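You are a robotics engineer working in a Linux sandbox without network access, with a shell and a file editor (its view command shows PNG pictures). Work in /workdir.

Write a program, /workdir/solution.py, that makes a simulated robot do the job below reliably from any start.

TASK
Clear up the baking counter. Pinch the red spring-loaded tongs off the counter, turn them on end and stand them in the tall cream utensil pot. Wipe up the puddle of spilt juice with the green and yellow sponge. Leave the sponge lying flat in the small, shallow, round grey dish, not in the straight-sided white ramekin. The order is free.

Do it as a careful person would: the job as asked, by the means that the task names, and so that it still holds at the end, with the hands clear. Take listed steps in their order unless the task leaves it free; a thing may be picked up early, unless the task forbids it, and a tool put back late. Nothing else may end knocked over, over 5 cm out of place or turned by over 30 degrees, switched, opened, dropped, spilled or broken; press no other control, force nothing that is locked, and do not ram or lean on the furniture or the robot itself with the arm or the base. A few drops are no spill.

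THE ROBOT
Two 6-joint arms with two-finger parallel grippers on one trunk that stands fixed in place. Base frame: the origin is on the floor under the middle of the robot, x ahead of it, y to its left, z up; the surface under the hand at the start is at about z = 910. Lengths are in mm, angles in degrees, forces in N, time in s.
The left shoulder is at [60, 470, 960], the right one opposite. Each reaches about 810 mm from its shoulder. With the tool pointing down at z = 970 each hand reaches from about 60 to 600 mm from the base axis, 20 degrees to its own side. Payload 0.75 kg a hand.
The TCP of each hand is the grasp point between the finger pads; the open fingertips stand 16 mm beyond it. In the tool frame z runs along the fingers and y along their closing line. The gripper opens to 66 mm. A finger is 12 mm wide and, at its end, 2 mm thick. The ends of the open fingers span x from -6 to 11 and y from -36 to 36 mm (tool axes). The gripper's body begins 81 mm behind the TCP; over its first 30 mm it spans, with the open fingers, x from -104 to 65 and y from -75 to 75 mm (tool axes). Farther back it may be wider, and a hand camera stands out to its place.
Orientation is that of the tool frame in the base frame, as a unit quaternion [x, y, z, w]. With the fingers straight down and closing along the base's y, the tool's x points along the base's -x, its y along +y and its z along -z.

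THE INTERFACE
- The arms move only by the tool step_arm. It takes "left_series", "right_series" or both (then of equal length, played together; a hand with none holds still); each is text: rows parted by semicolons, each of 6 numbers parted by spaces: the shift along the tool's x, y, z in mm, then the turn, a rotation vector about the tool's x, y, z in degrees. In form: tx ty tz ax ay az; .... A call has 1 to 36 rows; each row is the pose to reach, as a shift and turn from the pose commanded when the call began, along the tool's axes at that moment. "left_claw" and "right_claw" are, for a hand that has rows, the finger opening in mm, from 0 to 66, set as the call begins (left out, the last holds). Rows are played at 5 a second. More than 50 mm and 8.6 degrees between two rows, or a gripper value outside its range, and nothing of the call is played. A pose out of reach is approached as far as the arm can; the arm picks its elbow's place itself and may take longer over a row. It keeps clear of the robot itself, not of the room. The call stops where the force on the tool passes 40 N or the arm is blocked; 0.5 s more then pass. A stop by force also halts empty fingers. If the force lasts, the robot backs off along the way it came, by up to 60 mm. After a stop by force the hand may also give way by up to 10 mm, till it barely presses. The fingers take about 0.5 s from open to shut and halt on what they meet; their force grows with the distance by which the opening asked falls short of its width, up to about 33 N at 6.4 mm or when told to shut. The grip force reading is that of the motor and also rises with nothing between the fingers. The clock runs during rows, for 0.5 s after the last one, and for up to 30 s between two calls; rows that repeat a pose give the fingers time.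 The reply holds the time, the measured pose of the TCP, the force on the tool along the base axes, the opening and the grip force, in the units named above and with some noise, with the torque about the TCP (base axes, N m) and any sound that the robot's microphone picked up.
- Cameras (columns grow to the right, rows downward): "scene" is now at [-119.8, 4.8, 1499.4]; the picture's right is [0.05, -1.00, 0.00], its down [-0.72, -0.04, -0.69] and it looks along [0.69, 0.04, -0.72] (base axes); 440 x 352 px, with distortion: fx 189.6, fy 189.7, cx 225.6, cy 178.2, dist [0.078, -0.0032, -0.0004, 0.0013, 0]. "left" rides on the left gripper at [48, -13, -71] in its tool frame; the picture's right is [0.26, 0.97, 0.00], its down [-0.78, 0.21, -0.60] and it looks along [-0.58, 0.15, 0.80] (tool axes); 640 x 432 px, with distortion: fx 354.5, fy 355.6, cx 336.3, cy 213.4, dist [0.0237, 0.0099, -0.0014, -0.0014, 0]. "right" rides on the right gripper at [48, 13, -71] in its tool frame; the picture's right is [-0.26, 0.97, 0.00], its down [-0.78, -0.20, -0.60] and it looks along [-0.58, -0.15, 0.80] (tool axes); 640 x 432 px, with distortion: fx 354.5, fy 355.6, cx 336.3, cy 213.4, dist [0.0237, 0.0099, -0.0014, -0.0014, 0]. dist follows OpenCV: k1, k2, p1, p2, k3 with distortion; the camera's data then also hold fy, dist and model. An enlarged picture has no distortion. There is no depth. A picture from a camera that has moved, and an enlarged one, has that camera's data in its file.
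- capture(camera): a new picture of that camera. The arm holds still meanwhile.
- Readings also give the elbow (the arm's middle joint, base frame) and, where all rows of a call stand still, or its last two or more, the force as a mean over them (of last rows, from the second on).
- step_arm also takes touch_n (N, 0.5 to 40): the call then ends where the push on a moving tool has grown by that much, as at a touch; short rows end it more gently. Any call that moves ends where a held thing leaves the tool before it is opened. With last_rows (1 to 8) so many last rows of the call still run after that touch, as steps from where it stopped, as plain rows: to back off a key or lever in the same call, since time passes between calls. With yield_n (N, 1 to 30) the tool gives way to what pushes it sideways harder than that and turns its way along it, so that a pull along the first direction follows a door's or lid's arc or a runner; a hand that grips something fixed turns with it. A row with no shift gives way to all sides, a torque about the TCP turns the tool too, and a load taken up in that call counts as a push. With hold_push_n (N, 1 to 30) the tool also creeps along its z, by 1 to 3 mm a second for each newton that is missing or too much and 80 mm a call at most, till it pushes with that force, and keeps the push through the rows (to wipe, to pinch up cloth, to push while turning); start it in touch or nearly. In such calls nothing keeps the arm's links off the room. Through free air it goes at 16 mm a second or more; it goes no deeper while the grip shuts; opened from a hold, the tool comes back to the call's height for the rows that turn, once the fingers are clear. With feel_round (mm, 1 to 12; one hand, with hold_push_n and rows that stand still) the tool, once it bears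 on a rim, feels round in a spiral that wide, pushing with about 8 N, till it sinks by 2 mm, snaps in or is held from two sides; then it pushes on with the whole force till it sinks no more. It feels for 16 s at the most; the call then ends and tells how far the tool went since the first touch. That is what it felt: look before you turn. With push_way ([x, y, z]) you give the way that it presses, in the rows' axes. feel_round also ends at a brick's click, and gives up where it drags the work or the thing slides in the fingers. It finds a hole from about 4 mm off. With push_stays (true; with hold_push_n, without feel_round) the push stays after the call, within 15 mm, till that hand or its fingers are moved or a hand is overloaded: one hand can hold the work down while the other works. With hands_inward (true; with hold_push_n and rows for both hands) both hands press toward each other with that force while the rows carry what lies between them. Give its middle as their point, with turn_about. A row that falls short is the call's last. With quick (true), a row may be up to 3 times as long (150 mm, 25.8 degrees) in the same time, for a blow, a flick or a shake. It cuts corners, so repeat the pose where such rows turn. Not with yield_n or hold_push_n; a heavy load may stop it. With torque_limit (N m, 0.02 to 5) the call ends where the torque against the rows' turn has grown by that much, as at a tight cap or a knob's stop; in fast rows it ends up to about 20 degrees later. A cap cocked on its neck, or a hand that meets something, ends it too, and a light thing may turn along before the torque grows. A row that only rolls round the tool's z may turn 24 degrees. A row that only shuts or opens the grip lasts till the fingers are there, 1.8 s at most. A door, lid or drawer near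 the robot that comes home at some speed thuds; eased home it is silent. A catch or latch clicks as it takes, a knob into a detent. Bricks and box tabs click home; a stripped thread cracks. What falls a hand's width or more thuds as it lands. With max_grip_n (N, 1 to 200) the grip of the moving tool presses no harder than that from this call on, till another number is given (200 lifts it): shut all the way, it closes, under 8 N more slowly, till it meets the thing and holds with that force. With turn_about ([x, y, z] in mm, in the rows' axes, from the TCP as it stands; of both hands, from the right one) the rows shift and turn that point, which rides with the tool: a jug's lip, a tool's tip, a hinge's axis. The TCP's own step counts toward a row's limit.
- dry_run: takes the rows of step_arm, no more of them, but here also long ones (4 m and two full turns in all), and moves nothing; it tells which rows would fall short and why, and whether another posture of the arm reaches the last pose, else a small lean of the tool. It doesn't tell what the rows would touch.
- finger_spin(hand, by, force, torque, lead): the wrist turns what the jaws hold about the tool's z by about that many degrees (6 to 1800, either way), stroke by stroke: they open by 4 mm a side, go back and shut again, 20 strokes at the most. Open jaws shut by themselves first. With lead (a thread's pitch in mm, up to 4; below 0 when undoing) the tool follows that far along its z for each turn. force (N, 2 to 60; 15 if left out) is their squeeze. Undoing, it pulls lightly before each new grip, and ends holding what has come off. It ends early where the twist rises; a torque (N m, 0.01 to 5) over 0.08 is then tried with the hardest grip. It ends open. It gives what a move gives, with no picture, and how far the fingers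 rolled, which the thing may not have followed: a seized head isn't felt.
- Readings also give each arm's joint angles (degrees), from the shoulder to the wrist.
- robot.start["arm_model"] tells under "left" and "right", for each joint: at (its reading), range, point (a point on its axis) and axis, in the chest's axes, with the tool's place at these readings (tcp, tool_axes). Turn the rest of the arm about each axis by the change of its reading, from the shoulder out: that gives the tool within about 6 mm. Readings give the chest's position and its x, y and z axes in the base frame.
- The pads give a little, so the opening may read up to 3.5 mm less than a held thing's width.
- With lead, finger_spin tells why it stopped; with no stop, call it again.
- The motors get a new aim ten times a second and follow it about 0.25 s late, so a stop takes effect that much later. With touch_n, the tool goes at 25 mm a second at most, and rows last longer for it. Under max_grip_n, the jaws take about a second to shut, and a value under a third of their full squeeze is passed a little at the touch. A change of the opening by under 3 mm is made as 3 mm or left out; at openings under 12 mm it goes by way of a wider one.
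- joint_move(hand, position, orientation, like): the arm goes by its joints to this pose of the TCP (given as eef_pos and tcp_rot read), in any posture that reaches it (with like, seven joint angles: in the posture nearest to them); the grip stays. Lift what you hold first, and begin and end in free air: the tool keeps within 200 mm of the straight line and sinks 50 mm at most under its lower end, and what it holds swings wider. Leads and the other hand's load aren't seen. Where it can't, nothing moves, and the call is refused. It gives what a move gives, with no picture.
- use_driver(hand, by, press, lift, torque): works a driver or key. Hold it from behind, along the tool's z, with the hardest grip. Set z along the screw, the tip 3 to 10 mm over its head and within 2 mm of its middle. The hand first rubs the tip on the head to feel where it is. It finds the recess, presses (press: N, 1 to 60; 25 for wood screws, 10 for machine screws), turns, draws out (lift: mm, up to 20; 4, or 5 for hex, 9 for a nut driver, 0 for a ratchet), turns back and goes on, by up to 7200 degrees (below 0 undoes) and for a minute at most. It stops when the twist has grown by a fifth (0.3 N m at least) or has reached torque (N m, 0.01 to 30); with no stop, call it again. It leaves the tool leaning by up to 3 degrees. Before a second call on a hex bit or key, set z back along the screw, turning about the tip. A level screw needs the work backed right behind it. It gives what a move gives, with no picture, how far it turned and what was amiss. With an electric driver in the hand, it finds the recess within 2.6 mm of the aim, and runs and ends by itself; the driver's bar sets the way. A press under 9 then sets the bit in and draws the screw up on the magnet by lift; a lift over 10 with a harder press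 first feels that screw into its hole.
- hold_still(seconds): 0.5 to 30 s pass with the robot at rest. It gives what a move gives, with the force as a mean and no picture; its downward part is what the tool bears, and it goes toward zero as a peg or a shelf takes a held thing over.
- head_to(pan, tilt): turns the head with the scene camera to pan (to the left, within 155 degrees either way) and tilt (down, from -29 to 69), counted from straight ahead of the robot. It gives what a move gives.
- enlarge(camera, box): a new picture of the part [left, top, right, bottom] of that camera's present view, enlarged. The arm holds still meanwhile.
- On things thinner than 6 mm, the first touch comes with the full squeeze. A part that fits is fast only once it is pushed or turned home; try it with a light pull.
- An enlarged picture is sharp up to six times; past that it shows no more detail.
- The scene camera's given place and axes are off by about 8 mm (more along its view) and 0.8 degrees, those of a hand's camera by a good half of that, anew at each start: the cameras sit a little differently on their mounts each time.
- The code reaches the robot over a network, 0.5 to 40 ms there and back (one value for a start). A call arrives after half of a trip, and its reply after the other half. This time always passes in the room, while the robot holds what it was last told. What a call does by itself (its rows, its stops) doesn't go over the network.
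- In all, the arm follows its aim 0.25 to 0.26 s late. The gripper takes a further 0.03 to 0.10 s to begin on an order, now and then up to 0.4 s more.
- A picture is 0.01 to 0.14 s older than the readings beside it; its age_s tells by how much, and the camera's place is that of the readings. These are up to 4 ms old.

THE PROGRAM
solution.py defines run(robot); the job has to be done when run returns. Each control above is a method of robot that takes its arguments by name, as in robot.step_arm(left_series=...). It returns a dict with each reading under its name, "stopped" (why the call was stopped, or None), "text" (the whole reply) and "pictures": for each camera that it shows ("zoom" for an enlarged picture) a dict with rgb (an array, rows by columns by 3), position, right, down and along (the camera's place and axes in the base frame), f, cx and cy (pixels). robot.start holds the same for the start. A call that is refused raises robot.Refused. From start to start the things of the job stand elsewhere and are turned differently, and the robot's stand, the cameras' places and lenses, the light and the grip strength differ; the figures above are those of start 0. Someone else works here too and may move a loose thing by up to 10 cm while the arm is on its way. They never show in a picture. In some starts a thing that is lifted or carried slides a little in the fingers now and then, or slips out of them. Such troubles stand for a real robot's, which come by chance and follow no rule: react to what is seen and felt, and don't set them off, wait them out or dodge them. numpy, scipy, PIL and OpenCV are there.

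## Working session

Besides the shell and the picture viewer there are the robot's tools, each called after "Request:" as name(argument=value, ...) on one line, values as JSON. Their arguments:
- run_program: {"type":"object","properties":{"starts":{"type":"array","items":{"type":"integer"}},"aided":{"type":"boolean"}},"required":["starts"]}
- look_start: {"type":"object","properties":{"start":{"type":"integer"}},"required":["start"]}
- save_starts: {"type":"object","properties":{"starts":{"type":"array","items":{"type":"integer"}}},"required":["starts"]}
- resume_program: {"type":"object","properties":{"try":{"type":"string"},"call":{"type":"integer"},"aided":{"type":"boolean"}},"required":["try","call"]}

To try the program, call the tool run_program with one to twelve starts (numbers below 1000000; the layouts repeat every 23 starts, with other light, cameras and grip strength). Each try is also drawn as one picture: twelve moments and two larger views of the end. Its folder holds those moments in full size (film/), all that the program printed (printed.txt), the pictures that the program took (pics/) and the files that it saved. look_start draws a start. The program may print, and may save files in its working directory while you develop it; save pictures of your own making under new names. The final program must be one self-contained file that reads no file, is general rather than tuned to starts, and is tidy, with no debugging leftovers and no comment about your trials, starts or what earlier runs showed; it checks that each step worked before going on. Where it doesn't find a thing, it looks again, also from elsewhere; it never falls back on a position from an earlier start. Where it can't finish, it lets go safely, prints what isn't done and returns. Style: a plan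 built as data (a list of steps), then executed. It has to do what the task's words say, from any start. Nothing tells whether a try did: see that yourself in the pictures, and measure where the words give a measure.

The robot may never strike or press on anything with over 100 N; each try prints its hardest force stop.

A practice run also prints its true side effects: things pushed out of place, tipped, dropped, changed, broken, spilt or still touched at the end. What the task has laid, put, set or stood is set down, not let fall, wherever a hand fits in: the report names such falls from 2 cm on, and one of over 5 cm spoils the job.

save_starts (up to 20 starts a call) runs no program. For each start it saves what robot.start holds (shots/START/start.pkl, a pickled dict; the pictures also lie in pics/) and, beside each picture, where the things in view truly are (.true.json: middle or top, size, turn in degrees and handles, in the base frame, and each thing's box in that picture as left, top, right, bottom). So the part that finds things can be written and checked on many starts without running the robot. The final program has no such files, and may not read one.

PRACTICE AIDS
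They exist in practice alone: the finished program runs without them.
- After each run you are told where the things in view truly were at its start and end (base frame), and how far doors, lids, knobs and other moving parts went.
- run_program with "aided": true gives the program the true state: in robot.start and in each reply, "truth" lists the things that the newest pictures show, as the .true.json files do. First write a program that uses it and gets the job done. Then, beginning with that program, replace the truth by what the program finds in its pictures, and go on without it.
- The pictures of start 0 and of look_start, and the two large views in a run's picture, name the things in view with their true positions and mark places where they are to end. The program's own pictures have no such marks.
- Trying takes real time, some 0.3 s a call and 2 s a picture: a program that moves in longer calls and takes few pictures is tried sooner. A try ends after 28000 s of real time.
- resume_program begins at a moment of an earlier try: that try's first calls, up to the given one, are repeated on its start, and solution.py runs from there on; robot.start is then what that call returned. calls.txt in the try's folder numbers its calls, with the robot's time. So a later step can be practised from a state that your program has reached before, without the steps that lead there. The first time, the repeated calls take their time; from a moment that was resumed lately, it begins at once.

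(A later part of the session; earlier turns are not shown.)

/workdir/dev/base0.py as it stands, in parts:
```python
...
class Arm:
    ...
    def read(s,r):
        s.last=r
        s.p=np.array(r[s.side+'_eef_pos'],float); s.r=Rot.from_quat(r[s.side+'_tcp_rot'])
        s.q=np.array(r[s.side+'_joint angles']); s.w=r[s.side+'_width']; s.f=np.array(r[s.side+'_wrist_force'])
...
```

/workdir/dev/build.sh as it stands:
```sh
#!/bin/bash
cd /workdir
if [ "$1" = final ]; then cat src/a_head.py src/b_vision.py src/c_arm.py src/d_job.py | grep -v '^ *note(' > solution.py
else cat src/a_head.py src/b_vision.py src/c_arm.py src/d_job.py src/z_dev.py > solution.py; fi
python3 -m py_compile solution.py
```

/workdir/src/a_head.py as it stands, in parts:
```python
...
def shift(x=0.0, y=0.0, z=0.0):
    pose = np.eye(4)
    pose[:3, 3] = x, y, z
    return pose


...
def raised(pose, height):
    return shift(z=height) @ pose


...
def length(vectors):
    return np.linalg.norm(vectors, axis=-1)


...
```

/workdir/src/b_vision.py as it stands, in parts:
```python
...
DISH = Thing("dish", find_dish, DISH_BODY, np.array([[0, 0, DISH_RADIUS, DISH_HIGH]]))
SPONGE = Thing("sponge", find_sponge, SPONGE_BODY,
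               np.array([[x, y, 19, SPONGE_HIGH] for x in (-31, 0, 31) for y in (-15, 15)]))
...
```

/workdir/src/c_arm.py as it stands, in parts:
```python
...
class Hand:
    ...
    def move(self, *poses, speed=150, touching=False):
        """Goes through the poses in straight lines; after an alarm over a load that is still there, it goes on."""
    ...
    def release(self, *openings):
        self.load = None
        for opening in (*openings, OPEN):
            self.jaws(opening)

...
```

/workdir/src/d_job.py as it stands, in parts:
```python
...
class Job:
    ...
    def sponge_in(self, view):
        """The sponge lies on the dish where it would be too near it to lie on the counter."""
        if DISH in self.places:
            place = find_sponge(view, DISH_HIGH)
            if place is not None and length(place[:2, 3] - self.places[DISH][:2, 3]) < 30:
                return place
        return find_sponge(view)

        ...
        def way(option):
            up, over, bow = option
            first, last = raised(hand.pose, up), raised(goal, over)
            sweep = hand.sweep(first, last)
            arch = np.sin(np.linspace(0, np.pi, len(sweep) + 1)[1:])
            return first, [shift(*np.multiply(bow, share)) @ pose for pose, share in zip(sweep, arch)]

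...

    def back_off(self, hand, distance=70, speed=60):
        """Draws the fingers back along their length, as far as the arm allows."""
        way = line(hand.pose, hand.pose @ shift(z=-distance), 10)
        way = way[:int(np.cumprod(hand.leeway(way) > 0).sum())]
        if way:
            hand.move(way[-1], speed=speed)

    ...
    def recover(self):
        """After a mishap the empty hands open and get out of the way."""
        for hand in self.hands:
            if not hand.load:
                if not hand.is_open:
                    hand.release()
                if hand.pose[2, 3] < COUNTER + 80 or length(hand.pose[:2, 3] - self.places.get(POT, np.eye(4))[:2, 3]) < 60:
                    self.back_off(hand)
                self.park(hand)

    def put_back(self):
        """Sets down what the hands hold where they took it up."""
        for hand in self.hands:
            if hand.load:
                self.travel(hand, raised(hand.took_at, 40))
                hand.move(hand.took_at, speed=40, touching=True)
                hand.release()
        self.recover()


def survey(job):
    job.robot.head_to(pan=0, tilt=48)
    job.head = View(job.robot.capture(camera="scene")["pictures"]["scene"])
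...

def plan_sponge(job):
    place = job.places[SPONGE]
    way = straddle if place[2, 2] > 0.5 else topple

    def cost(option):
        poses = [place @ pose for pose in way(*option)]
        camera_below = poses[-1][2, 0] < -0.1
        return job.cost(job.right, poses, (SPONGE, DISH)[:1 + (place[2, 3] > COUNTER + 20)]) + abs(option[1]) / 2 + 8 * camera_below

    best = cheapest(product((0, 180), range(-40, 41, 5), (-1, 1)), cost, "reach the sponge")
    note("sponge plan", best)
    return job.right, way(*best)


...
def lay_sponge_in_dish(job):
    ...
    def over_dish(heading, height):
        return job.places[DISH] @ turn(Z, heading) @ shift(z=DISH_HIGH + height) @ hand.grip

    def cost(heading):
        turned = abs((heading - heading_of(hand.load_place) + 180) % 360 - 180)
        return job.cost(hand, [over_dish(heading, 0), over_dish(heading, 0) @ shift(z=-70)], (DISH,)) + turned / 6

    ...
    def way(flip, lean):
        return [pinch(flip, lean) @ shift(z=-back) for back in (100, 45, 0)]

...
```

```bash
cd /workdir && cat src/b_vision.py; cat dev/s.sh dev/p.sh; cat dev/exp_lay.py
```

```text
# ---------------------------------------------------------------- pictures

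class View:
    """A picture as a pinhole camera takes it, with its colours measured against that of the counter."""

    def __init__(self, picture):
        axes = np.column_stack([picture[name] for name in ("right", "down", "along")])
        self.pose = frame(picture["position"], Rotation.from_matrix(axes))
        self.lens = np.array([[picture["f"], 0, picture["cx"]],
                              [0, picture.get("fy", picture["f"]), picture["cy"]], [0, 0, 1.0]])
        self.rgb = np.ascontiguousarray(picture["rgb"], np.float32)
        self.seen = np.ones(self.rgb.shape[:2], np.float32)
        if "dist" in picture:
            bend = np.asarray(picture["dist"], float)
            self.rgb, self.seen = cv2.undistort(self.rgb, self.lens, bend), cv2.undistort(self.seen, self.lens, bend)
        self.white = None

    @property
    def eye(self):
        return self.pose[:3, 3]

    def pixels(self, points):
        local = (points - self.eye) @ self.pose[:3, :3]
        depth = local[..., 2:]
        pixels = local[..., :2] / np.maximum(depth, 1) * np.diag(self.lens)[:2] + self.lens[:2, 2]
        return np.where(depth > 1, np.clip(pixels, -9999, 9999), -9999).astype(np.float32)

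    def rays(self, pixels):
        local = (np.asarray(pixels, float) - self.lens[:2, 2]) / np.diag(self.lens)[:2]
        return local @ self.pose[:3, :2].T + self.pose[:3, 2]

    def on_level(self, pixels, height):
        """Where the pixels' rays meet the level that high over the counter."""
        rays = self.rays(pixels)
        return self.eye + rays * (COUNTER + height - self.eye[2]) / np.minimum(rays[..., 2:], -1e-3)

    def sample(self, layer, points):
        """A layer of the picture at a two-dimensional array of points; zero outside the picture."""
        return cv2.remap(layer, self.pixels(points), None, cv2.INTER_LINEAR)

    def shows(self, points):
        return self.sample(self.seen, points) > 0.99

    def hide(self, points, spare=4):
        """Takes the silhouette of a convex body out of what the picture shows."""
        pixels = self.pixels(points)
        pixels = pixels[pixels[:, 0] > -9999].astype(np.int32)
        if len(pixels):
            hull = cv2.convexHull(pixels)
            cv2.fillConvexPoly(self.seen, hull, 0)
            cv2.polylines(self.seen, [hull], True, 0, 2 * spare)

    def hide_balls(self, balls):
        depths = (balls[:, :3] - self.eye) @ self.pose[:3, 2]
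        for pixel, depth, radius in zip(self.pixels(balls[:, :3]), depths, balls[:, 3]):
            if depth > 2 * radius:
                cv2.circle(self.seen, pixel.astype(int).tolist(), int(self.lens[0, 0] * radius / depth) + 2, 0, -1)

    def without(self, mask):
        view = copy(self)
        view.seen = self.seen * (cv2.dilate(mask.astype(np.uint8), np.ones((7, 7), np.uint8)) == 0)
        return view

    def balance(self, points, otherwise=None):
        """Takes the colour at these points of the counter as the picture's reference."""
        colours = self.sample(self.rgb, points)[self.shows(points)]
        self.white = np.median(colours, 0) if len(colours) > 30 or otherwise is None else otherwise

    @cached_property
    def tones(self):
        """Redness, yellowness and brightness, all zero on the bare counter."""
        logs = np.log((cv2.GaussianBlur(self.rgb, (0, 0), 0.7) + 4) / (self.white + 4)).astype(np.float32)
        return logs[..., 0] - logs[..., 1], logs[..., 1] - logs[..., 2], logs.mean(2)

    @cached_property
    def red(self):
        redness, yellowness, _ = self.tones
        return np.minimum(ramp(redness, 0.15, 0.4), ramp(redness - yellowness, 0.25, 0.55)) * self.seen

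    @cached_property
    def spongy(self):
        redness, yellowness, _ = self.tones
        return np.minimum(ramp(-redness, 0.04, 0.22), ramp(yellowness - redness, 0.22, 0.48))

    @cached_property
    def juicy(self):
        redness, yellowness, brightness = self.tones
        return np.min([ramp(yellowness, 0.05, 0.19), ramp(-yellowness, -0.7, -0.5), ramp(brightness, 0.02, 0.2),
                       ramp(redness, -0.06, 0.02), ramp(-redness, -0.35, -0.25)], 0)

    @cached_property
    def grey(self):
        redness, yellowness, brightness = self.tones
        return (-redness - yellowness) / 0.25 * ramp(brightness, -0.6, -0.2) * (1 - self.spongy)

    @cached_property
    def cream(self):
        redness, _, brightness = self.tones
        return (np.maximum(brightness, 0) / 0.9 - redness / 0.4) * (1 - self.spongy)


def stitched(views):
    """One view from several enlarged pictures that a camera took from the same place."""
    focus = max(view.lens[0, 0] for view in views)
    corners = np.vstack([(np.array([[0, 0], view.seen.shape[::-1]]) - view.lens[:2, 2]) * focus / view.lens[0, 0]
                         for view in views])
    low, size = corners.min(0), np.ptp(corners, axis=0).astype(int)
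    whole = View(dict(zip(("right", "down", "along"), views[0].pose[:3, :3].T), position=views[0].eye, f=focus,
                      cx=-low[0], cy=-low[1], rgb=np.zeros((size[1], size[0], 3))))
    whole.seen[:] = 0
    for view in views:
        warp = whole.lens @ inverse(view.lens)
        part = cv2.warpPerspective(cv2.erode(view.seen, np.ones((5, 5)), borderValue=0), warp, tuple(size)) > 0.99
        whole.rgb[part] = cv2.warpPerspective(view.rgb, warp, tuple(size), flags=cv2.INTER_CUBIC)[part].clip(0)
        whole.seen[part] = 1
    return whole


class CounterMap:
    """The grain of the counter, seen from above at a millimetre a cell."""

    cells = grid(np.arange(*WORK_X), np.arange(*WORK_Y), [COUNTER])[:, :, 0]

    def __init__(self, view):
        self.grain, self.bare = self.grain_in(view, self.cells)

    @staticmethod
    def grain_in(view, cells):
        redness, yellowness, brightness = (cv2.blur(view.sample(tone, cells), (3, 3)) for tone in view.tones)
        shown = view.shows(cells)
        bare = (abs(redness) < 0.17) & (abs(yellowness) < 0.2) & (brightness > -0.8) & (brightness < 0.55)
        bare = cv2.morphologyEx(bare.astype(np.uint8), cv2.MORPH_CLOSE, np.ones((5, 5), np.uint8)) & shown
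        bare = cv2.erode(bare, np.ones((7, 7), np.uint8)).astype(np.float32)
        shade = np.log(view.sample(view.rgb, cells).sum(2) + 12) * bare
        fine, coarse = (cv2.GaussianBlur(shade, (0, 0), blur) / (cv2.GaussianBlur(bare, (0, 0), blur) + 1e-4)
                        for blur in (1.2, 7))
        return np.clip(fine - coarse, -0.15, 0.15) * bare, bare

    def bare_points(self):
        return self.cells[::10, ::10][self.bare[::10, ::10] > 0][None]

    def clutter(self, view):
        """Posts for whatever else the view shows at the back of the counter, the taller the farther inside it."""
        covered = ((self.bare == 0) & view.shows(self.cells) & (self.cells[..., 0] > 350)).astype(np.uint8)
        for operation, size in ((cv2.MORPH_OPEN, 15), (cv2.MORPH_CLOSE, 31)):
            covered = cv2.morphologyEx(covered, operation, np.ones((size, size), np.uint8))
        depths = ndimage.distance_transform_edt(covered)[::-20, ::20]
        cells = self.cells[::-20, ::20][depths > 6]
        return np.c_[cells[:, :2], np.full(len(cells), 12), 20 + 2 * depths[depths > 6]]

    def matches(self, view, half, reach):
        """Pairs of counter points: where the view puts a patch of grain, and where the map has it."""
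        grain, bare = self.grain_in(view, self.cells)
        full = cv2.blur(bare, (2 * half, 2 * half))[half:-half:half, half:-half:half] > 0.65
        pairs = []
        for row, column in (np.argwhere(full) + 1) * half:
            top, left = max(row - half - reach, 0), max(column - half - reach, 0)
            window = self.grain[top:row + half + reach, left:column + half + reach]
            patch = grain[row - half:row + half, column - half:column + half]
            fit = cv2.matchTemplate(window, patch, cv2.TM_CCOEFF_NORMED)
            i, j = np.unravel_index(fit.argmax(), fit.shape)
            if fit[i, j] > 0.4 and 0 < i < fit.shape[0] - 1 and 0 < j < fit.shape[1] - 1:
                peak = [(a - c) / (2 * (a - 2 * b + c) - 1e-9) for a, b, c in (fit[i - 1:i + 2, j], fit[i, j - 1:j + 2])]
                moved = np.array([top + i + half - row, left + j + half - column]) + peak
                pairs.append([self.cells[row, column], self.cells[row, column] + [*moved, 0]])
        return np.array(pairs).reshape(-1, 2, 3)

    def locate(self, view):
        """Corrects the view's pose by the grain that it shows. Tells whether that worked."""
        given, change = view.pose, np.zeros(6)
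        for half, reach in ((22, 40), (16, 12), (14, 5)):
            pairs = self.matches(view, half, reach)
            if len(pairs) >= 8:
                flat = np.ascontiguousarray(pairs[..., :2].swapaxes(0, 1))
                pairs = pairs[cv2.estimateAffine2D(*flat, ransacReprojThreshold=4)[1].ravel() > 0]
            if len(pairs) < 8:
                view.pose = given
                return False
            pixels = view.pixels(pairs[:, 0])

            def misfit(trial):
                view.pose = nudged(given, trial)
                return np.r_[(view.on_level(pixels, 0) - pairs[:, 1])[:, :2].ravel(), trial / [8, 8, 8, 2, 2, 2]]

            change = least_squares(misfit, change, loss="soft_l1").x
            errors = length(misfit(change)[:-6].reshape(-1, 2))
        if np.sum(errors < 1.5) < 14 or length(change[:3]) > 50 or length(change[3:]) > 12:
            view.pose = given
        return view.pose is not given


# ---------------------------------------------------------------- finding things

SPONGE_LONG, SPONGE_WIDE, SPONGE_HIGH = 95.0, 64.0, 32.0
POT_RADIUS, POT_HIGH, POT_FLOOR = 55.0, 130.0, 5.0
DISH_RADIUS, DISH_HIGH = 45.0, 31.0
TONGS_LONG, TONGS_HIGH = 264.0, 30.0

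SPONGE_BODY = slab(SPONGE_LONG, SPONGE_WIDE, (2, SPONGE_HIGH), 7)
ON_SIDE = shift(z=SPONGE_WIDE / 2) @ turn(X, 90) @ shift(z=-SPONGE_HIGH / 2)
POT_BODY = np.vstack([ring(POT_RADIUS - 3, 2), ring(POT_RADIUS, POT_HIGH)])
DISH_BODY = np.vstack([ring(24, 0), ring(38, 13), ring(DISH_RADIUS, DISH_HIGH)])


def outline(view, body, spot, count=72):
    """Points along the silhouette of a convex body and level normals that point out of it, in the body's frame."""
    eye = carry(inverse(on_counter(spot)), view.eye)
    shadow = (eye + (body - eye) * eye[2] / np.maximum(eye[2] - body[:, 2:], 5))[:, :2].astype(np.float32)
    order = cv2.convexHull(shadow, returnPoints=False).ravel()
    order = np.r_[order, order[0]]
    sides = np.diff(shadow[order], axis=0)
    run = np.r_[0, np.cumsum(length(np.diff(body[order], axis=0)))]
    at = (np.arange(count) + 0.5) * run[-1] / count
    points = np.column_stack([np.interp(at, run, values) for values in body[order].T])
    along = sides[np.searchsorted(run, at) - 1]
    return points, np.c_[along[:, 1], -along[:, 0], np.zeros(count)] / length(along)[:, None]


def contrast(view, layer, points, normals, width):
    """Scores spots by how much stronger the layer is just inside an outline than just outside it."""
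    def score(spots):
        inner, outer = placed(spots, points - width * normals), placed(spots, points + width * normals)
        step = np.clip(view.sample(layer, inner) - view.sample(layer, outer), -1, 1)
        return np.mean(step * view.shows(inner) * view.shows(outer), 1)
    return score


def snap(view, layer, body, spot, reach):
    """Fits a body's outline to the nearest edges of a layer. Gives the spot and the share of what shows that fits."""
    points, normals = outline(view, body, spot)
    steps = np.linspace(-reach, reach, 33)
    probes = carry(on_counter(spot), points[:, None] + steps[:, None] * normals[:, None])
    fall = -ndimage.gaussian_filter1d(view.sample(layer, probes), 1.5, axis=1, order=1, mode="nearest")
    strongest = np.maximum(fall - 0.5 * fall.max(1, keepdims=True), 0)
    shown = view.shows(probes).all(1)
    found = shown & (fall.max(1) * 32 / reach > 0.3)
    if found.sum() < 10:
        return spot, 0.0
    edges = (strongest @ steps)[found] / strongest.sum(1)[found]
    points, normals = points[found], normals[found]
    lever = np.radians(points[:, 0] * normals[:, 1] - points[:, 1] * normals[:, 0])
    effect = np.c_[normals[:, :2], lever, np.ones(len(lever))]
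    fit = least_squares(lambda x: np.r_[effect @ x - edges, x * [0.1, 0.1, 0.1, 1]], np.zeros(4), loss="soft_l1",
                        f_scale=0.5)
    share = np.sum(abs(fit.fun[:-4]) < 2) / max(shown.sum(), len(shown) / 2)
    return np.r_[carry(on_counter(spot), [*fit.x[:2], 0])[:2], spot[2] + fit.x[2]], share


def fit_body(view, layer, body, seeds, spread, headings):
    """The spot near one of the seeds where a body's silhouette shows best, and the share of it that shows."""
    coarse = [search(contrast(view, layer, *outline(view, body, seed, 40), 5), seed, [[(spread, 5), (spread, 5), headings]])
              for seed in seeds]
    fits = []
    for spot, _ in sorted(coarse, key=lambda found: -found[1])[:3]:
        for reach in (8, 5, 4):
            spot, share = snap(view, layer, body, spot, reach)
        fits.append((spot, share))
    return max(fits, key=lambda found: found[1], default=(None, 0.0))


def blobs(view, layer, height, least, join=1):
    """The patches of a layer over the work area, as points on a level; largest first."""
    cells = grid(np.arange(WORK_X[0] - 60, WORK_X[1], 2), np.arange(*WORK_Y, 2), [COUNTER + height])[:, :, 0]
    mask = (view.sample(layer, cells) > 0.5) & view.shows(cells)
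    labels, count = ndimage.label(cv2.dilate(mask.astype(np.uint8), np.ones((join, join), np.uint8)))
    areas = 4 * np.bincount(labels[mask], minlength=count + 1)
    return [cells[mask & (labels == label)][:, :2] for label in np.argsort(-areas)[:6] if areas[label] >= least]


def round_seeds(view, height):
    seeds = grid(np.arange(WORK_X[0] + 70, WORK_X[1], 60), np.arange(WORK_Y[0] + 50, WORK_Y[1], 60), [0]).reshape(-1, 3)
    return seeds[view.shows(placed(seeds, np.array([[0, 0, height]])))[:, 0]]


def find_pot(view):
    spot, share = fit_body(view, view.cream, POT_BODY, round_seeds(view, POT_HIGH / 2), 30, (0, 1))
    return on_counter([*spot[:2], 0]) if share > 0.5 else None


def find_dish(view):
    view = view.without(view.spongy > 0.5)
    spot, share = fit_body(view, view.grey, DISH_BODY, round_seeds(view, DISH_HIGH), 30, (0, 1))
    return on_counter([*spot[:2], 0]) if share > 0.55 else None


def dish_shows_at(view, place):
    """Whether what the sponge leaves to be seen of the dish is at that place."""
    spot, share = snap(view.without(view.spongy > 0.5), view.grey, DISH_BODY, np.r_[place[:2, 3], 0], 5)
    note("   dish shows", spot[:2] - place[:2, 3], round(share, 2))
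    return share > 0.4 and length(spot[:2] - place[:2, 3]) < 5


def find_sponge(view, lift=0.0):
    """The frame of the sponge, lying flat or on its side, that high over the counter."""
    seeds = [(*points.mean(0), heading) for points in blobs(view, view.spongy, lift + SPONGE_HIGH, 1200)[:2]
             for heading in range(0, 180, 45)]
    best, found = 0.45, None
    for posture in (shift(z=lift), raised(ON_SIDE, lift)):
        spot, share = fit_body(view, view.spongy, carry(posture, SPONGE_BODY), seeds, 35, (22.5, 7.5))
        note("   sponge fit", spot, round(share, 2))
        if share > best:
            best, found = share + 0.15, on_counter(spot) @ posture
    return found


def held_sponge(view, place):
    """Corrects the frame of the level sponge in the fingers, across the line of sight."""
    spot, lift = np.r_[place[:2, 3], heading_of(place)], place[2, 3] - COUNTER
    seen, share = fit_body(view, view.spongy, SPONGE_BODY + lift * Z, [spot], 20, (10, 5))
    miss, sight = np.r_[(seen - spot)[:2], 0], place[:3, 3] - view.eye
    note("   held sponge", miss - sight * (miss @ sight) / (sight @ sight), round(share, 2))
    return shift(*miss - sight * (miss @ sight) / (sight @ sight)) @ place if share > 0.35 else place


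def find_juice(view):
    """Points all over the puddle."""
    return next(iter(blobs(view, cv2.GaussianBlur(view.juicy, (0, 0), 1.5), 0, 1800)), None)


def tongs_arms(places, heights):
    """Points on both arms of the open tongs; their frame has its origin at the hinge and its x toward the tips."""
    return np.array([[s, side * (5.5 + 0.108 * s), z] for s in places for side in (-1, 1) for z in heights])


TONGS_RED = np.vstack([tongs_arms(np.r_[22:164:10, 214:262:7], (9, 15, 21)), ring(7, 29, 6), ring(6, 15, 6) - 13 * X])
TONGS_NOT_RED = np.vstack([tongs_arms([171, 180, 192, 202, 270, 276], (15,)), [[s, 0, 15] for s in range(150, 250, 20)]])


def find_tongs(view):
    red = cv2.GaussianBlur(view.red, (0, 0), 1.0)

    def score(spots):
        return view.sample(red, placed(spots, TONGS_RED)).mean(1) - 0.4 * view.sample(red, placed(spots, TONGS_NOT_RED)).mean(1)

    fits = []
    for points in blobs(view, red, TONGS_HIGH / 2, 300, join=30):
        middle = points.mean(0)
        axis = np.linalg.svd(points - middle, full_matrices=False)[2][0]
        for way in (axis, -axis):
            heading = np.degrees(np.arctan2(way[1], way[0]))

            def about_middle(trials):
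                angles = np.radians(heading + trials[:, 2])
                ways = np.c_[np.cos(angles), np.sin(angles)]
                return np.c_[middle + ways * trials[:, :1] + ways[:, ::-1] * [-1, 1] * trials[:, 1:2], np.degrees(angles)]

            best, fit = search(lambda trials: score(about_middle(trials)), [-125, 0, 0],
                               [[(80, 8), (24, 3), (12, 1.5)], [(8, 1), (3, 0.75), (1.5, 0.3)]])
            fits.append((about_middle(best[None])[0], fit))
    spot, fit = max(fits, key=lambda found: found[1], default=(None, 0.0))
    if fit < 0.3:
        return None
    shown = view.shows(placed(spot, TONGS_RED)).mean()
    return on_counter(spot) if fit > 0.55 * shown else None


# The shut tongs from the side, as (along, across, 0).
SHUT_RED = np.array([[s, z, 0] for s in np.r_[22:164:10, 218:258:6] for z in (-7, 0, 7)])
SHUT_NOT_RED = np.array([[s, z, 0] for s in range(25, 265, 20) for z in (-18, 18)] +
                        [[s, z, 0] for s in (8, 170, 176, 190, 202, 268, 272) for z in (-3, 3)])


def held_tongs(view, place, pinch):
    """Corrects the frame of the shut tongs for a slide and a swing about the point where they are pinched."""
    plane = place @ shift(pinch, 0, TONGS_HIGH / 2) @ turn(X, 90) @ shift(z=-COUNTER)
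    red = cv2.GaussianBlur(view.red, (0, 0), 1.0)

    def score(spots):
        inside, outside = (view.sample(red, carry(plane, placed(spots, points - pinch * X))).mean(1)
                           for points in (SHUT_RED, SHUT_NOT_RED))
        return inside - outside - length(spots) / 2000

    spot, fit = search(score, (0, 0, 0), [[(75, 5), (20, 4), (60, 3)], [(5, 1), (4, 1), (3, 0.5)]])
    note("   held tongs", spot, round(float(fit), 2))
    return plane @ on_counter(spot) @ turn(X, -90) @ shift(-pinch, 0, -TONGS_HIGH / 2) if fit > 0.35 else None


def tongs_stand_in(view, pot):
    """Whether a red handle rises out of the pot."""
    heights = np.arange(POT_HIGH + 10, POT_HIGH + 100, 10)

    def score(trials):
        across = trials[:, None, :2] + trials[:, None, 2:] * (heights[:, None] - POT_HIGH)
        return view.sample(view.red, carry(pot, np.dstack([across, np.broadcast_to(heights, across.shape[:2])]))).mean(1)

    best, fit = search(score, np.zeros(4), [[(40, 20), (44, 4), (0.5, 0.25), (0.5, 0.05)]])
    note("   tongs in pot", best, fit)
    return fit > 0.7


@dataclass(frozen=True, eq=False)
class Thing:
    """A thing of the job: how to find it, its outline, and upright posts (x, y, radius, height) that cover it."""
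    name: str
    find: Callable
    body: np.ndarray
    posts: np.ndarray


POT = Thing("pot", find_pot, POT_BODY, np.array([[0, 0, POT_RADIUS, POT_HIGH]]))
DISH = Thing("dish", find_dish, DISH_BODY, np.array([[0, 0, DISH_RADIUS, DISH_HIGH]]))
SPONGE = Thing("sponge", find_sponge, SPONGE_BODY,
               np.array([[x, y, 19, SPONGE_HIGH] for x in (-31, 0, 31) for y in (-15, 15)]))
TONGS = Thing("tongs", find_tongs, tongs_arms((-20, TONGS_LONG), (0, TONGS_HIGH)),
              np.array([[x, y, 16, TONGS_HIGH] for x, y, _ in tongs_arms(range(-5, 260, 26), (0,)) * [1, 0.6, 1]]))
#!/bin/bash
# short summary of a batch: dev/s.sh RUNNO
for d in $(ls -d /workdir/runs/$1_start* | sort -V); do echo "## $(basename $d)"; grep -h 'Could not\|Not done\|Traceback\|Error\|sound\|heard\|held tongs\|held sponge\|wiped:\|sponge in dish\|plan \|cleared' $d/printed.txt | cut -c1-${2:-110} | tr -s ' ' | tr '\n' '|' ; echo; done
#!/bin/bash
# print latest run's log for a start
d=$(ls -d /workdir/runs/*_start$1 | tail -1); echo $d; grep -v '^\.\.\.' $d/printed.txt | grep -v '^$' | cut -c1-${2:-200}

def _run(robot):
    job = Job(robot)
    survey(job)
    for k in range(7):
        try:
            print("##### cycle", k)
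            pick_up_sponge(job)
            if k % 3 == 0: wipe_up_juice(job)
            lay_sponge_in_dish(job)
        except Trouble as t:
            print("Could not", t); job.recover()
```

```bash
cd /workdir && cp -r src dev/src_backup_1 && python3 - <<'EOF'
import re
p='src/d_job.py'
s=open(p).read()
s=s.replace('''            if place is not None and length(place[:2, 3] - self.places[DISH][:2, 3]) < 30:''','''            if place is not None and length(place[:2, 3] - self.places[DISH][:2, 3]) < 42:''')
s=s.replace('''                hand.move(hand.took_at, speed=40, touching=True)
                hand.release()
        self.recover()
''','''                hand.move(hand.took_at, speed=40, touching=True)
                if hand.load is SPONGE:
                    let_go_of_sponge(hand)
                else:
                    hand.release()
        self.recover()
''')
s=s.replace('''def plan_sponge(job):''','''def slide_off(pose):
    """The way of the open fingers off the sponge. They leave it lengthwise, as going up they would catch its edges."""
    level = pose[:3, 0] * [1, 1, 0]
    beyond = shift(*70 * level / length(level)) @ pose
    return [raised(pose, 5), raised(beyond, 5), raised(beyond, 60)]


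def let_go_of_sponge(hand):
    hand.release()
    for pose in slide_off(hand.pose):
        hand.move(pose, speed=40, touching=True)


def plan_sponge(job):''')
s=s.replace('''[over_dish(heading, 0), over_dish(heading, 0) @ shift(z=-70)], (DISH,))''','''[over_dish(heading, 0), *slide_off(over_dish(heading, 0))], (DISH,))''')
s=s.replace('''    hand.release()
    job.back_off(hand, 32, speed=8)
    job.back_off(hand, 40)
''','''    let_go_of_sponge(hand)
''')
s=s.replace('''    def back_off(self, hand, distance=70, speed=60):''','''    def back_off(self, hand, distance=70):''').replace('''            hand.move(way[-1], speed=speed)''','''            hand.move(way[-1], speed=60)''')
open(p,'w').write(s)
EOF
bash dev/build.sh && echo ok
```

```text
ok
```

Request:
run_program(starts=[4,7,8,9,10,11,12,13], aided=true)

```text
start 4: the program ran to its end; ended at 133 s after 95 calls; force stops 0; side effects: none; picture: runs/027_start4/film.png
truly, at the start (base frame, mm): tongs middle [373.0, 159.0, 925.0], turned -160.0 degrees; utensil pot middle [361.0, -32.0, 975.0], turned -164.0 degrees; sponge middle [500.0, -170.0, 926.0]; soap dish middle [367.0, -333.0, 926.0], turned -122.0 degrees; stand mixer beater middle [710.0, 400.0, 1041.0], turned to 0.0 degrees (shut 0.0, open 180.0); egg middle [618.0, -262.0, 934.0], turned -176.0 degrees; mixer bowl middle [710.0, 382.0, 1026.0], turned -90.0 degrees; egg middle [617.0, -205.0, 934.0], turned 147.0 degrees
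truly, at the end (base frame, mm): tongs middle [352.0, -32.0, 1049.0], turned 86.0 degrees; utensil pot middle [361.0, -32.0, 975.0], turned -164.0 degrees; sponge middle [369.0, -335.0, 958.0]; soap dish middle [367.0, -333.0, 926.0], turned -122.0 degrees; egg steamer switch middle [377.0, -668.0, 937.0], turned to 0.0 degrees (shut 0.0, open 16.0); egg steamer lid middle [476.0, -680.0, 1024.0], turned to -0.0 degrees (shut 0.0, open 95.0); egg steamer middle [481.0, -680.0, 949.0], turned -90.0 degrees; orange half middle [625.0, -475.0, 931.0], turned -90.0 degrees; orange half middle [645.0, -395.0, 931.0], turned -90.0 degrees; egg middle [618.0, -262.0, 934.0], turned -176.0 degrees; stand mixer beater middle [710.0, 400.0, 1041.0], turned to 0.0 degrees (shut 0.0, open 180.0); flat plate middle [655.0, -440.0, 912.0], turned -90.0 degrees; mixer bowl middle [710.0, 382.0, 1026.0], turned -90.0 degrees; egg middle [617.0, -205.0, 934.0], turned 147.0 degrees
truly, parts that move: stand mixer beater turns from 0 (shut) to 180 (open) degrees: 0 at the start, 0 to 0 on the way, 0 at the end; kitchen scale tare button slides from 0 (shut) to 2 (open) mm: -0 at the start, -0 to -0 on the way, -0 at the end; scone ring drawer slides from 0 (shut) to 359 (open) mm: 0 at the start, 0 to 0 on the way, 0 at the end; tea towel drawer slides from 0 (shut) to 359 (open) mm: 0 at the start, 0 to 0 on the way, 0 at the end; egg steamer switch turns from 0 (shut) to 16 (open) degrees: 0 at the start, 0 to 0 on the way, 0 at the end; egg steamer lid turns from 0 (shut) to 95 (open) degrees: -0 at the start, -0 to -0 on the way, -0 at the end; utensil drawer slides from 0 (shut) to 359 (open) mm: 0 at the start, 0 to 0 on the way, 0 at the end

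start 7: the program ran to its end; ended at 135 s after 102 calls; force stops 0; side effects: none; picture: runs/027_start7/film.png
truly, at the start (base frame, mm): tongs middle [330.0, 307.0, 925.0], turned -90.0 degrees; utensil pot middle [420.0, 45.0, 975.0], turned -104.0 degrees; sponge middle [437.0, -125.0, 926.0]; soap dish middle [372.0, -375.0, 926.0], turned 160.0 degrees; egg steamer lid middle [426.0, -630.0, 1024.0], turned to -0.0 degrees (shut 0.0, open 95.0); egg steamer switch middle [327.0, -618.0, 937.0], turned to 0.0 degrees (shut 0.0, open 16.0); egg steamer middle [431.0, -630.0, 949.0], turned -90.0 degrees; orange half middle [575.0, -425.0, 931.0], turned -90.0 degrees; stand mixer beater middle [660.0, 450.0, 1041.0], turned to 0.0 degrees (shut 0.0, open 180.0); mixer bowl middle [660.0, 432.0, 1026.0], turned -90.0 degrees; orange half middle [595.0, -345.0, 931.0], turned -90.0 degrees; flat plate middle [605.0, -390.0, 912.0], turned -90.0 degrees; juice glass middle [630.0, -560.0, 953.0], turned -90.0 degrees; orange half middle [650.0, -400.0, 931.0], turned -90.0 degrees; egg middle [568.0, -212.0, 934.0], turned -176.0 degrees; stand mixer head middle [741.0, 450.0, 1196.0], turned to -0.0 degrees (shut 0.0, open 50.0)
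truly, at the end (base frame, mm): tongs middle [401.0, 44.0, 1049.0], turned 129.0 degrees; utensil pot middle [420.0, 45.0, 975.0], turned -104.0 degrees; sponge middle [373.0, -375.0, 958.0]; soap dish middle [372.0, -375.0, 926.0], turned 160.0 degrees; egg steamer lid middle [426.0, -630.0, 1024.0], turned to -0.0 degrees (shut 0.0, open 95.0); egg steamer switch middle [327.0, -618.0, 937.0], turned to 0.0 degrees (shut 0.0, open 16.0); egg steamer middle [431.0, -630.0, 949.0], turned -90.0 degrees; orange half middle [575.0, -425.0, 931.0], turned -90.0 degrees; orange half middle [595.0, -345.0, 931.0], turned -90.0 degrees; stand mixer beater middle [660.0, 450.0, 1041.0], turned to 0.0 degrees (shut 0.0, open 180.0); mixer bowl middle [660.0, 432.0, 1026.0], turned -90.0 degrees; flat plate middle [605.0, -390.0, 912.0], turned -90.0 degrees; egg middle [568.0, -212.0, 934.0], turned -176.0 degrees; orange half middle [650.0, -400.0, 931.0], turned -90.0 degrees; juice glass middle [630.0, -560.0, 953.0], turned -90.0 degrees; egg middle [567.0, -155.0, 934.0], turned 147.0 degrees
truly, parts that move: egg steamer lid turns from 0 (shut) to 95 (open) degrees: -0 at the start, -0 to -0 on the way, -0 at the end; egg steamer switch turns from 0 (shut) to 16 (open) degrees: 0 at the start, 0 to 0 on the way, 0 at the end; stand mixer beater turns from 0 (shut) to 180 (open) degrees: 0 at the start, 0 to 0 on the way, 0 at the end; stand mixer head turns from 0 (shut) to 50 (open) degrees: -0 at the start, -0 to -0 on the way, -0 at the end; scone ring drawer slides from 0 (shut) to 359 (open) mm: 0 at the start, 0 to 0 on the way, 0 at the end; utensil drawer slides from 0 (shut) to 359 (open) mm: 0 at the start, 0 to 0 on the way, 0 at the end; kitchen scale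 tare button slides from 0 (shut) to 2 (open) mm: -0 at the start, -0 to -0 on the way, -0 at the end

start 8: the program ran to its end; ended at 168 s after 133 calls; force stops 0; side effects: none; picture: runs/027_start8/film.png
truly, at the start (base frame, mm): tongs middle [402.0, 304.0, 925.0], turned -178.0 degrees; utensil pot middle [460.0, 80.0, 975.0], turned 99.0 degrees; sponge middle [507.0, -166.0, 926.0]; soap dish middle [452.0, -285.0, 926.0], turned -92.0 degrees; egg steamer lid middle [476.0, -630.0, 1024.0], turned to -0.0 degrees (shut 0.0, open 95.0); egg steamer switch middle [377.0, -618.0, 937.0], turned to 0.0 degrees (shut 0.0, open 16.0); egg steamer middle [481.0, -630.0, 949.0], turned -90.0 degrees; orange half middle [625.0, -425.0, 931.0], turned -90.0 degrees; stand mixer beater middle [710.0, 450.0, 1041.0], turned to 0.0 degrees (shut 0.0, open 180.0); mixer bowl middle [710.0, 432.0, 1026.0], turned -90.0 degrees; orange half middle [645.0, -345.0, 931.0], turned -90.0 degrees; flat plate middle [655.0, -390.0, 912.0], turned -90.0 degrees; juice glass middle [680.0, -560.0, 953.0], turned -90.0 degrees
truly, at the end (base frame, mm): tongs middle [443.0, 80.0, 1049.0], turned -42.0 degrees; utensil pot middle [460.0, 80.0, 975.0], turned 99.0 degrees; sponge middle [450.0, -283.0, 958.0]; soap dish middle [452.0, -285.0, 926.0], turned -92.0 degrees; egg steamer switch middle [377.0, -618.0, 937.0], turned to 0.0 degrees (shut 0.0, open 16.0); egg steamer lid middle [476.0, -630.0, 1024.0], turned to -0.0 degrees (shut 0.0, open 95.0); egg steamer middle [481.0, -630.0, 949.0], turned -90.0 degrees; orange half middle [625.0, -425.0, 931.0], turned -90.0 degrees; orange half middle [645.0, -345.0, 931.0], turned -90.0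 degrees; egg middle [618.0, -212.0, 934.0], turned -176.0 degrees; stand mixer beater middle [710.0, 450.0, 1041.0], turned to 0.0 degrees (shut 0.0, open 180.0); flat plate middle [655.0, -390.0, 912.0], turned -90.0 degrees; mixer bowl middle [710.0, 432.0, 1026.0], turned -90.0 degrees
truly, parts that move: egg steamer lid turns from 0 (shut) to 95 (open) degrees: -0 at the start, -0 to -0 on the way, -0 at the end; egg steamer switch turns from 0 (shut) to 16 (open) degrees: 0 at the start, 0 to 0 on the way, 0 at the end; stand mixer beater turns from 0 (shut) to 180 (open) degrees: 0 at the start, 0 to 0 on the way, 0 at the end; scone ring drawer slides from 0 (shut) to 359 (open) mm: 0 at the start, 0 to 0 on the way, 0 at the end; tea towel drawer slides from 0 (shut) to 359 (open) mm: 0 at the start, 0 to 0 on the way, 0 at the end; utensil drawer slides from 0 (shut) to 359 (open) mm: 0 at the start, 0 to 0 on the way, 0 at the end; stand mixer head turns from 0 (shut) to 50 (open) degrees: -0 at the start, -0 to -0 on the way, -0 at the end; kitchen scale tare button slides from 0 (shut) to 2 (open) mm: -0 at the start, -0 to -0 on the way, -0 at the end

start 9: the program ran to its end; ended at 163 s after 120 calls; force stops 0; side effects: none; picture: runs/027_start9/film.png
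truly, at the start (base frame, mm): tongs middle [312.0, 183.0, 925.0], turned -144.0 degrees; utensil pot middle [376.0, 14.0, 975.0], turned -89.0 degrees; sponge middle [439.0, -106.0, 926.0]; soap dish middle [384.0, -257.0, 926.0], turned -84.0 degrees; egg steamer lid middle [426.0, -630.0, 1024.0], turned to -0.0 degrees (shut 0.0, open 95.0); egg steamer switch middle [327.0, -618.0, 937.0], turned to 0.0 degrees (shut 0.0, open 16.0); egg steamer middle [431.0, -630.0, 949.0], turned -90.0 degrees; orange half middle [575.0, -425.0, 931.0], turned -90.0 degrees; stand mixer beater middle [660.0, 450.0, 1041.0], turned to 0.0 degrees (shut 0.0, open 180.0); mixer bowl middle [660.0, 432.0, 1026.0], turned -90.0 degrees; orange half middle [595.0, -345.0, 931.0], turned -90.0 degrees; flat plate middle [605.0, -390.0, 912.0], turned -90.0 degrees; juice glass middle [630.0, -560.0, 953.0], turned -90.0 degrees; orange half middle [650.0, -400.0, 931.0], turned -90.0 degrees; egg middle [568.0, -212.0, 934.0], turned -176.0 degrees; stand mixer head middle [741.0, 450.0, 1196.0], turned to -0.0 degrees (shut 0.0, open 50.0)
truly, at the end (base frame, mm): tongs middle [363.0, 49.0, 1047.0], turned -89.0 degrees; utensil pot middle [376.0, 14.0, 975.0], turned -89.0 degrees; sponge middle [388.0, -260.0, 958.0]; soap dish middle [383.0, -257.0, 926.0], turned -88.0 degrees; egg steamer switch middle [327.0, -618.0, 937.0], turned to 0.0 degrees (shut 0.0, open 16.0); egg steamer lid middle [426.0, -630.0, 1024.0], turned to -0.0 degrees (shut 0.0, open 95.0); egg steamer middle [431.0, -630.0, 949.0], turned -90.0 degrees; orange half middle [575.0, -425.0, 931.0], turned -90.0 degrees; orange half middle [595.0, -345.0, 931.0], turned -90.0 degrees; flat plate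 middle [605.0, -390.0, 912.0], turned -90.0 degrees; stand mixer beater middle [660.0, 450.0, 1041.0], turned to 0.0 degrees (shut 0.0, open 180.0); egg middle [568.0, -212.0, 934.0], turned -176.0 degrees; mixer bowl middle [660.0, 432.0, 1026.0], turned -90.0 degrees; scone ring drawer middle [457.0, -290.0, 755.0], slid to 0.0 (shut 0.0, open 359.0); orange half middle [650.0, -400.0, 931.0], turned -90.0 degrees; egg middle [567.0, -155.0, 934.0], turned 147.0 degrees
truly, parts that move: egg steamer lid turns from 0 (shut) to 95 (open) degrees: -0 at the start, -0 to -0 on the way, -0 at the end; egg steamer switch turns from 0 (shut) to 16 (open) degrees: 0 at the start, 0 to 0 on the way, 0 at the end; stand mixer beater turns from 0 (shut) to 180 (open) degrees: 0 at the start, 0 to 0 on the way, 0 at the end; stand mixer head turns from 0 (shut) to 50 (open) degrees: -0 at the start, -0 to -0 on the way, -0 at the end; kitchen scale tare button slides from 0 (shut) to 2 (open) mm: -0 at the start, -0 to -0 on the way, -0 at the end; scone ring drawer slides from 0 (shut) to 359 (open) mm: 0 at the start, 0 to 0 on the way, 0 at the end; utensil drawer slides from 0 (shut) to 359 (open) mm: 0 at the start, 0 to 0 on the way, 0 at the end

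start 10: the program ran to its end; ended at 171 s after 115 calls; force stops 0; side effects: none; picture: runs/027_start10/film.png
truly, at the start (base frame, mm): tongs middle [492.0, 370.0, 925.0], turned 4.0 degrees; utensil pot middle [482.0, 44.0, 975.0], turned 16.0 degrees; sponge middle [549.0, -139.0, 926.0]; soap dish middle [450.0, -395.0, 926.0], turned -128.0 degrees; egg steamer switch middle [427.0, -618.0, 937.0], turned to 0.0 degrees (shut 0.0, open 16.0); egg steamer lid middle [526.0, -630.0, 1024.0], turned to -0.0 degrees (shut 0.0, open 95.0); egg steamer middle [531.0, -630.0, 949.0], turned -90.0 degrees; orange half middle [675.0, -425.0, 931.0], turned -90.0 degrees
truly, at the end (base frame, mm): tongs middle [475.0, 44.0, 1049.0], turned -161.0 degrees; utensil pot middle [482.0, 44.0, 975.0], turned 16.0 degrees; sponge middle [453.0, -387.0, 958.0]; soap dish middle [450.0, -395.0, 926.0], turned -128.0 degrees; egg steamer switch middle [427.0, -618.0, 937.0], turned to 0.0 degrees (shut 0.0, open 16.0); egg steamer lid middle [526.0, -630.0, 1024.0], turned to -0.0 degrees (shut 0.0, open 95.0); egg steamer middle [531.0, -630.0, 949.0], turned -90.0 degrees; orange half middle [675.0, -425.0, 931.0], turned -90.0 degrees
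truly, parts that move: egg steamer switch turns from 0 (shut) to 16 (open) degrees: 0 at the start, 0 to 0 on the way, 0 at the end; egg steamer lid turns from 0 (shut) to 95 (open) degrees: -0 at the start, -0 to -0 on the way, -0 at the end; scone ring drawer slides from 0 (shut) to 359 (open) mm: 0 at the start, 0 to 0 on the way, 0 at the end; kitchen scale tare button slides from 0 (shut) to 2 (open) mm: -0 at the start, -0 to -0 on the way, -0 at the end; tea towel drawer slides from 0 (shut) to 359 (open) mm: 0 at the start, 0 to 0 on the way, 0 at the end; utensil drawer slides from 0 (shut) to 359 (open) mm: 0 at the start, 0 to 0 on the way, 0 at the end; stand mixer beater turns from 0 (shut) to 180 (open) degrees: 0 at the start, 0 to 0 on the way, 0 at the end; stand mixer head turns from 0 (shut) to 50 (open) degrees: -0 at the start, -0 to -0 on the way, -0 at the end

start 11: the program ran to its end; ended at 130 s after 98 calls; force stops 0; side effects: none; picture: runs/027_start11/film.png
truly, at the start (base frame, mm): tongs middle [342.0, 331.0, 925.0], turned -81.0 degrees; utensil pot middle [430.0, 5.0, 975.0], turned 82.0 degrees; sponge middle [406.0, -222.0, 926.0]; soap dish middle [373.0, -324.0, 926.0], turned -106.0 degrees; egg steamer lid middle [426.0, -630.0, 1024.0], turned to -0.0 degrees (shut 0.0, open 95.0); egg steamer switch middle [327.0, -618.0, 937.0], turned to 0.0 degrees (shut 0.0, open 16.0); egg steamer middle [431.0, -630.0, 949.0], turned -90.0 degrees; orange half middle [575.0, -425.0, 931.0], turned -90.0 degrees; stand mixer beater middle [660.0, 450.0, 1041.0], turned to 0.0 degrees (shut 0.0, open 180.0); mixer bowl middle [660.0, 432.0, 1026.0], turned -90.0 degrees; orange half middle [595.0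, -345.0, 931.0], turned -90.0 degrees; flat plate middle [605.0, -390.0, 912.0], turned -90.0 degrees; juice glass middle [630.0, -560.0, 953.0], turned -90.0 degrees; orange half middle [650.0, -400.0, 931.0], turned -90.0 degrees; egg middle [568.0, -212.0, 934.0], turned -176.0 degrees; stand mixer head middle [741.0, 450.0, 1196.0], turned to -0.0 degrees (shut 0.0, open 50.0)
truly, at the end (base frame, mm): tongs middle [415.0, 8.0, 1049.0], turned -94.0 degrees; utensil pot middle [430.0, 5.0, 975.0], turned 82.0 degrees; sponge middle [375.0, -321.0, 958.0]; soap dish middle [373.0, -324.0, 926.0], turned -106.0 degrees; egg steamer lid middle [426.0, -630.0, 1024.0], turned to -0.0 degrees (shut 0.0, open 95.0); egg steamer switch middle [327.0, -618.0, 937.0], turned to 0.0 degrees (shut 0.0, open 16.0); egg steamer middle [431.0, -630.0, 949.0], turned -90.0 degrees; orange half middle [575.0, -425.0, 931.0], turned -90.0 degrees; orange half middle [595.0, -345.0, 931.0], turned -90.0 degrees; stand mixer beater middle [660.0, 450.0, 1041.0], turned to 0.0 degrees (shut 0.0, open 180.0); flat plate middle [605.0, -390.0, 912.0], turned -90.0 degrees; mixer bowl middle [660.0, 432.0, 1026.0], turned -90.0 degrees; egg middle [568.0, -212.0, 934.0], turned -176.0 degrees; orange half middle [650.0, -400.0, 931.0], turned -90.0 degrees; egg middle [567.0, -155.0, 934.0], turned 147.0 degrees; juice glass middle [630.0, -560.0, 953.0], turned -90.0 degrees
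truly, parts that move: egg steamer lid turns from 0 (shut) to 95 (open) degrees: -0 at the start, -0 to -0 on the way, -0 at the end; egg steamer switch turns from 0 (shut) to 16 (open) degrees: 0 at the start, 0 to 0 on the way, 0 at the end; stand mixer beater turns from 0 (shut) to 180 (open) degrees: 0 at the start, 0 to 0 on the way, 0 at the end; stand mixer head turns from 0 (shut) to 50 (open) degrees: -0 at the start, -0 to -0 on the way, -0 at the end; scone ring drawer slides from 0 (shut) to 359 (open) mm: 0 at the start, 0 to 0 on the way, 0 at the end; tea towel drawer slides from 0 (shut) to 359 (open) mm: 0 at the start, 0 to 0 on the way, 0 at the end; kitchen scale tare button slides from 0 (shut) to 2 (open) mm: -0 at the start, -0 to -0 on the way, -0 at the end; utensil drawer slides from 0 (shut) to 359 (open) mm: 0 at the start, 0 to 0 on the way, 0 at the end

start 12: the program ran to its end; ended at 125 s after 100 calls; force stops 0; side effects: brush pot was pushed out of place; picture: runs/027_start12/film.png
truly, at the start (base frame, mm): tongs middle [310.0, 276.0, 924.0], turned 41.0 degrees; utensil pot middle [343.0, -12.0, 975.0], turned -3.0 degrees; sponge middle [470.0, -151.0, 926.0]; soap dish middle [446.0, -268.0, 926.0], turned -174.0 degrees; egg steamer lid middle [426.0, -630.0, 1024.0], turned to -0.0 degrees (shut 0.0, open 95.0); egg steamer switch middle [327.0, -618.0, 937.0], turned to 0.0 degrees (shut 0.0, open 16.0); egg steamer middle [431.0, -630.0, 949.0], turned -90.0 degrees; orange half middle [575.0, -425.0, 931.0], turned -90.0 degrees; stand mixer beater middle [660.0, 450.0, 1041.0], turned to 0.0 degrees (shut 0.0, open 180.0); mixer bowl middle [660.0, 432.0, 1026.0], turned -90.0 degrees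; orange half middle [595.0, -345.0, 931.0], turned -90.0 degrees; flat plate middle [605.0, -390.0, 912.0], turned -90.0 degrees; juice glass middle [630.0, -560.0, 953.0], turned -90.0 degrees; orange half middle [650.0, -400.0, 931.0], turned -90.0 degrees; egg middle [568.0, -212.0, 934.0], turned -176.0 degrees; stand mixer head middle [741.0, 450.0, 1196.0], turned to -0.0 degrees (shut 0.0, open 50.0)
truly, at the end (base frame, mm): tongs middle [320.0, -7.0, 1049.0], turned 141.0 degrees; utensil pot middle [333.0, -13.0, 975.0], turned -35.0 degrees; sponge middle [450.0, -270.0, 958.0]; soap dish middle [446.0, -268.0, 926.0], turned -174.0 degrees; egg steamer switch middle [327.0, -618.0, 937.0], turned to 0.0 degrees (shut 0.0, open 16.0); egg steamer lid middle [426.0, -630.0, 1024.0], turned to -0.0 degrees (shut 0.0, open 95.0); egg steamer middle [431.0, -630.0, 949.0], turned -90.0 degrees; orange half middle [575.0, -425.0, 931.0], turned -90.0 degrees; orange half middle [595.0, -345.0, 931.0], turned -90.0 degrees; flat plate middle [605.0, -390.0, 912.0], turned -90.0 degrees; egg middle [568.0, -212.0, 934.0], turned -176.0 degrees; stand mixer beater middle [660.0, 450.0, 1041.0], turned to 0.0 degrees (shut 0.0, open 180.0); mixer bowl middle [660.0, 432.0, 1026.0], turned -90.0 degrees; kitchen scale tare button middle [544.0, 115.0, 929.0], slid to -0.0 (shut 0.0, open 2.0); scone ring drawer middle [457.0, -290.0, 755.0], slid to 0.0 (shut 0.0, open 359.0); egg middle [567.0, -155.0, 934.0], turned 147.0 degrees
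truly, parts that move: egg steamer lid turns from 0 (shut) to 95 (open) degrees: -0 at the start, -0 to -0 on the way, -0 at the end; egg steamer switch turns from 0 (shut) to 16 (open) degrees: 0 at the start, 0 to 0 on the way, 0 at the end; stand mixer beater turns from 0 (shut) to 180 (open) degrees: 0 at the start, 0 to 0 on the way, 0 at the end; stand mixer head turns from 0 (shut) to 50 (open) degrees: -0 at the start, -0 to -0 on the way, -0 at the end; scone ring drawer slides from 0 (shut) to 359 (open) mm: 0 at the start, 0 to 0 on the way, 0 at the end; kitchen scale tare button slides from 0 (shut) to 2 (open) mm: -0 at the start, -0 to -0 on the way, -0 at the end; utensil drawer slides from 0 (shut) to 359 (open) mm: 0 at the start, 0 to 0 on the way, 0 at the end

start 13: the program ran to its end; ended at 128 s after 99 calls; force stops 0; side effects: none; picture: runs/027_start13/film.png
truly, at the start (base frame, mm): tongs middle [465.0, 302.0, 925.0], turned 113.0 degrees; utensil pot middle [463.0, -14.0, 975.0], turned -82.0 degrees; sponge middle [550.0, -197.0, 926.0]; soap dish middle [410.0, -344.0, 926.0], turned 129.0 degrees
truly, at the end (base frame, mm): tongs middle [442.0, -15.0, 1049.0], turned 132.0 degrees; utensil pot middle [463.0, -14.0, 975.0], turned -82.0 degrees; sponge middle [410.0, -341.0, 958.0]; soap dish middle [410.0, -344.0, 926.0], turned 129.0 degrees; egg steamer switch middle [427.0, -668.0, 937.0], turned to 0.0 degrees (shut 0.0, open 16.0); egg steamer lid middle [526.0, -680.0, 1024.0], turned to -0.0 degrees (shut 0.0, open 95.0); egg steamer middle [531.0, -680.0, 949.0], turned -90.0 degrees
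truly, parts that move: scone ring drawer slides from 0 (shut) to 359 (open) mm: 0 at the start, 0 to 0 on the way, 0 at the end; kitchen scale tare button slides from 0 (shut) to 2 (open) mm: -0 at the start, -0 to -0 on the way, -0 at the end; tea towel drawer slides from 0 (shut) to 359 (open) mm: 0 at the start, 0 to 0 on the way, 0 at the end; egg steamer switch turns from 0 (shut) to 16 (open) degrees: 0 at the start, 0 to 0 on the way, 0 at the end; egg steamer lid turns from 0 (shut) to 95 (open) degrees: -0 at the start, -0 to -0 on the way, -0 at the end; stand mixer beater turns from 0 (shut) to 180 (open) degrees: 0 at the start, 0 to 0 on the way, 0 at the end; utensil drawer slides from 0 (shut) to 359 (open) mm: 0 at the start, 0 to 0 on the way, 0 at the end; stand mixer head turns from 0 (shut) to 50 (open) degrees: -0 at the start, -0 to -0 on the way, -0 at the end
```

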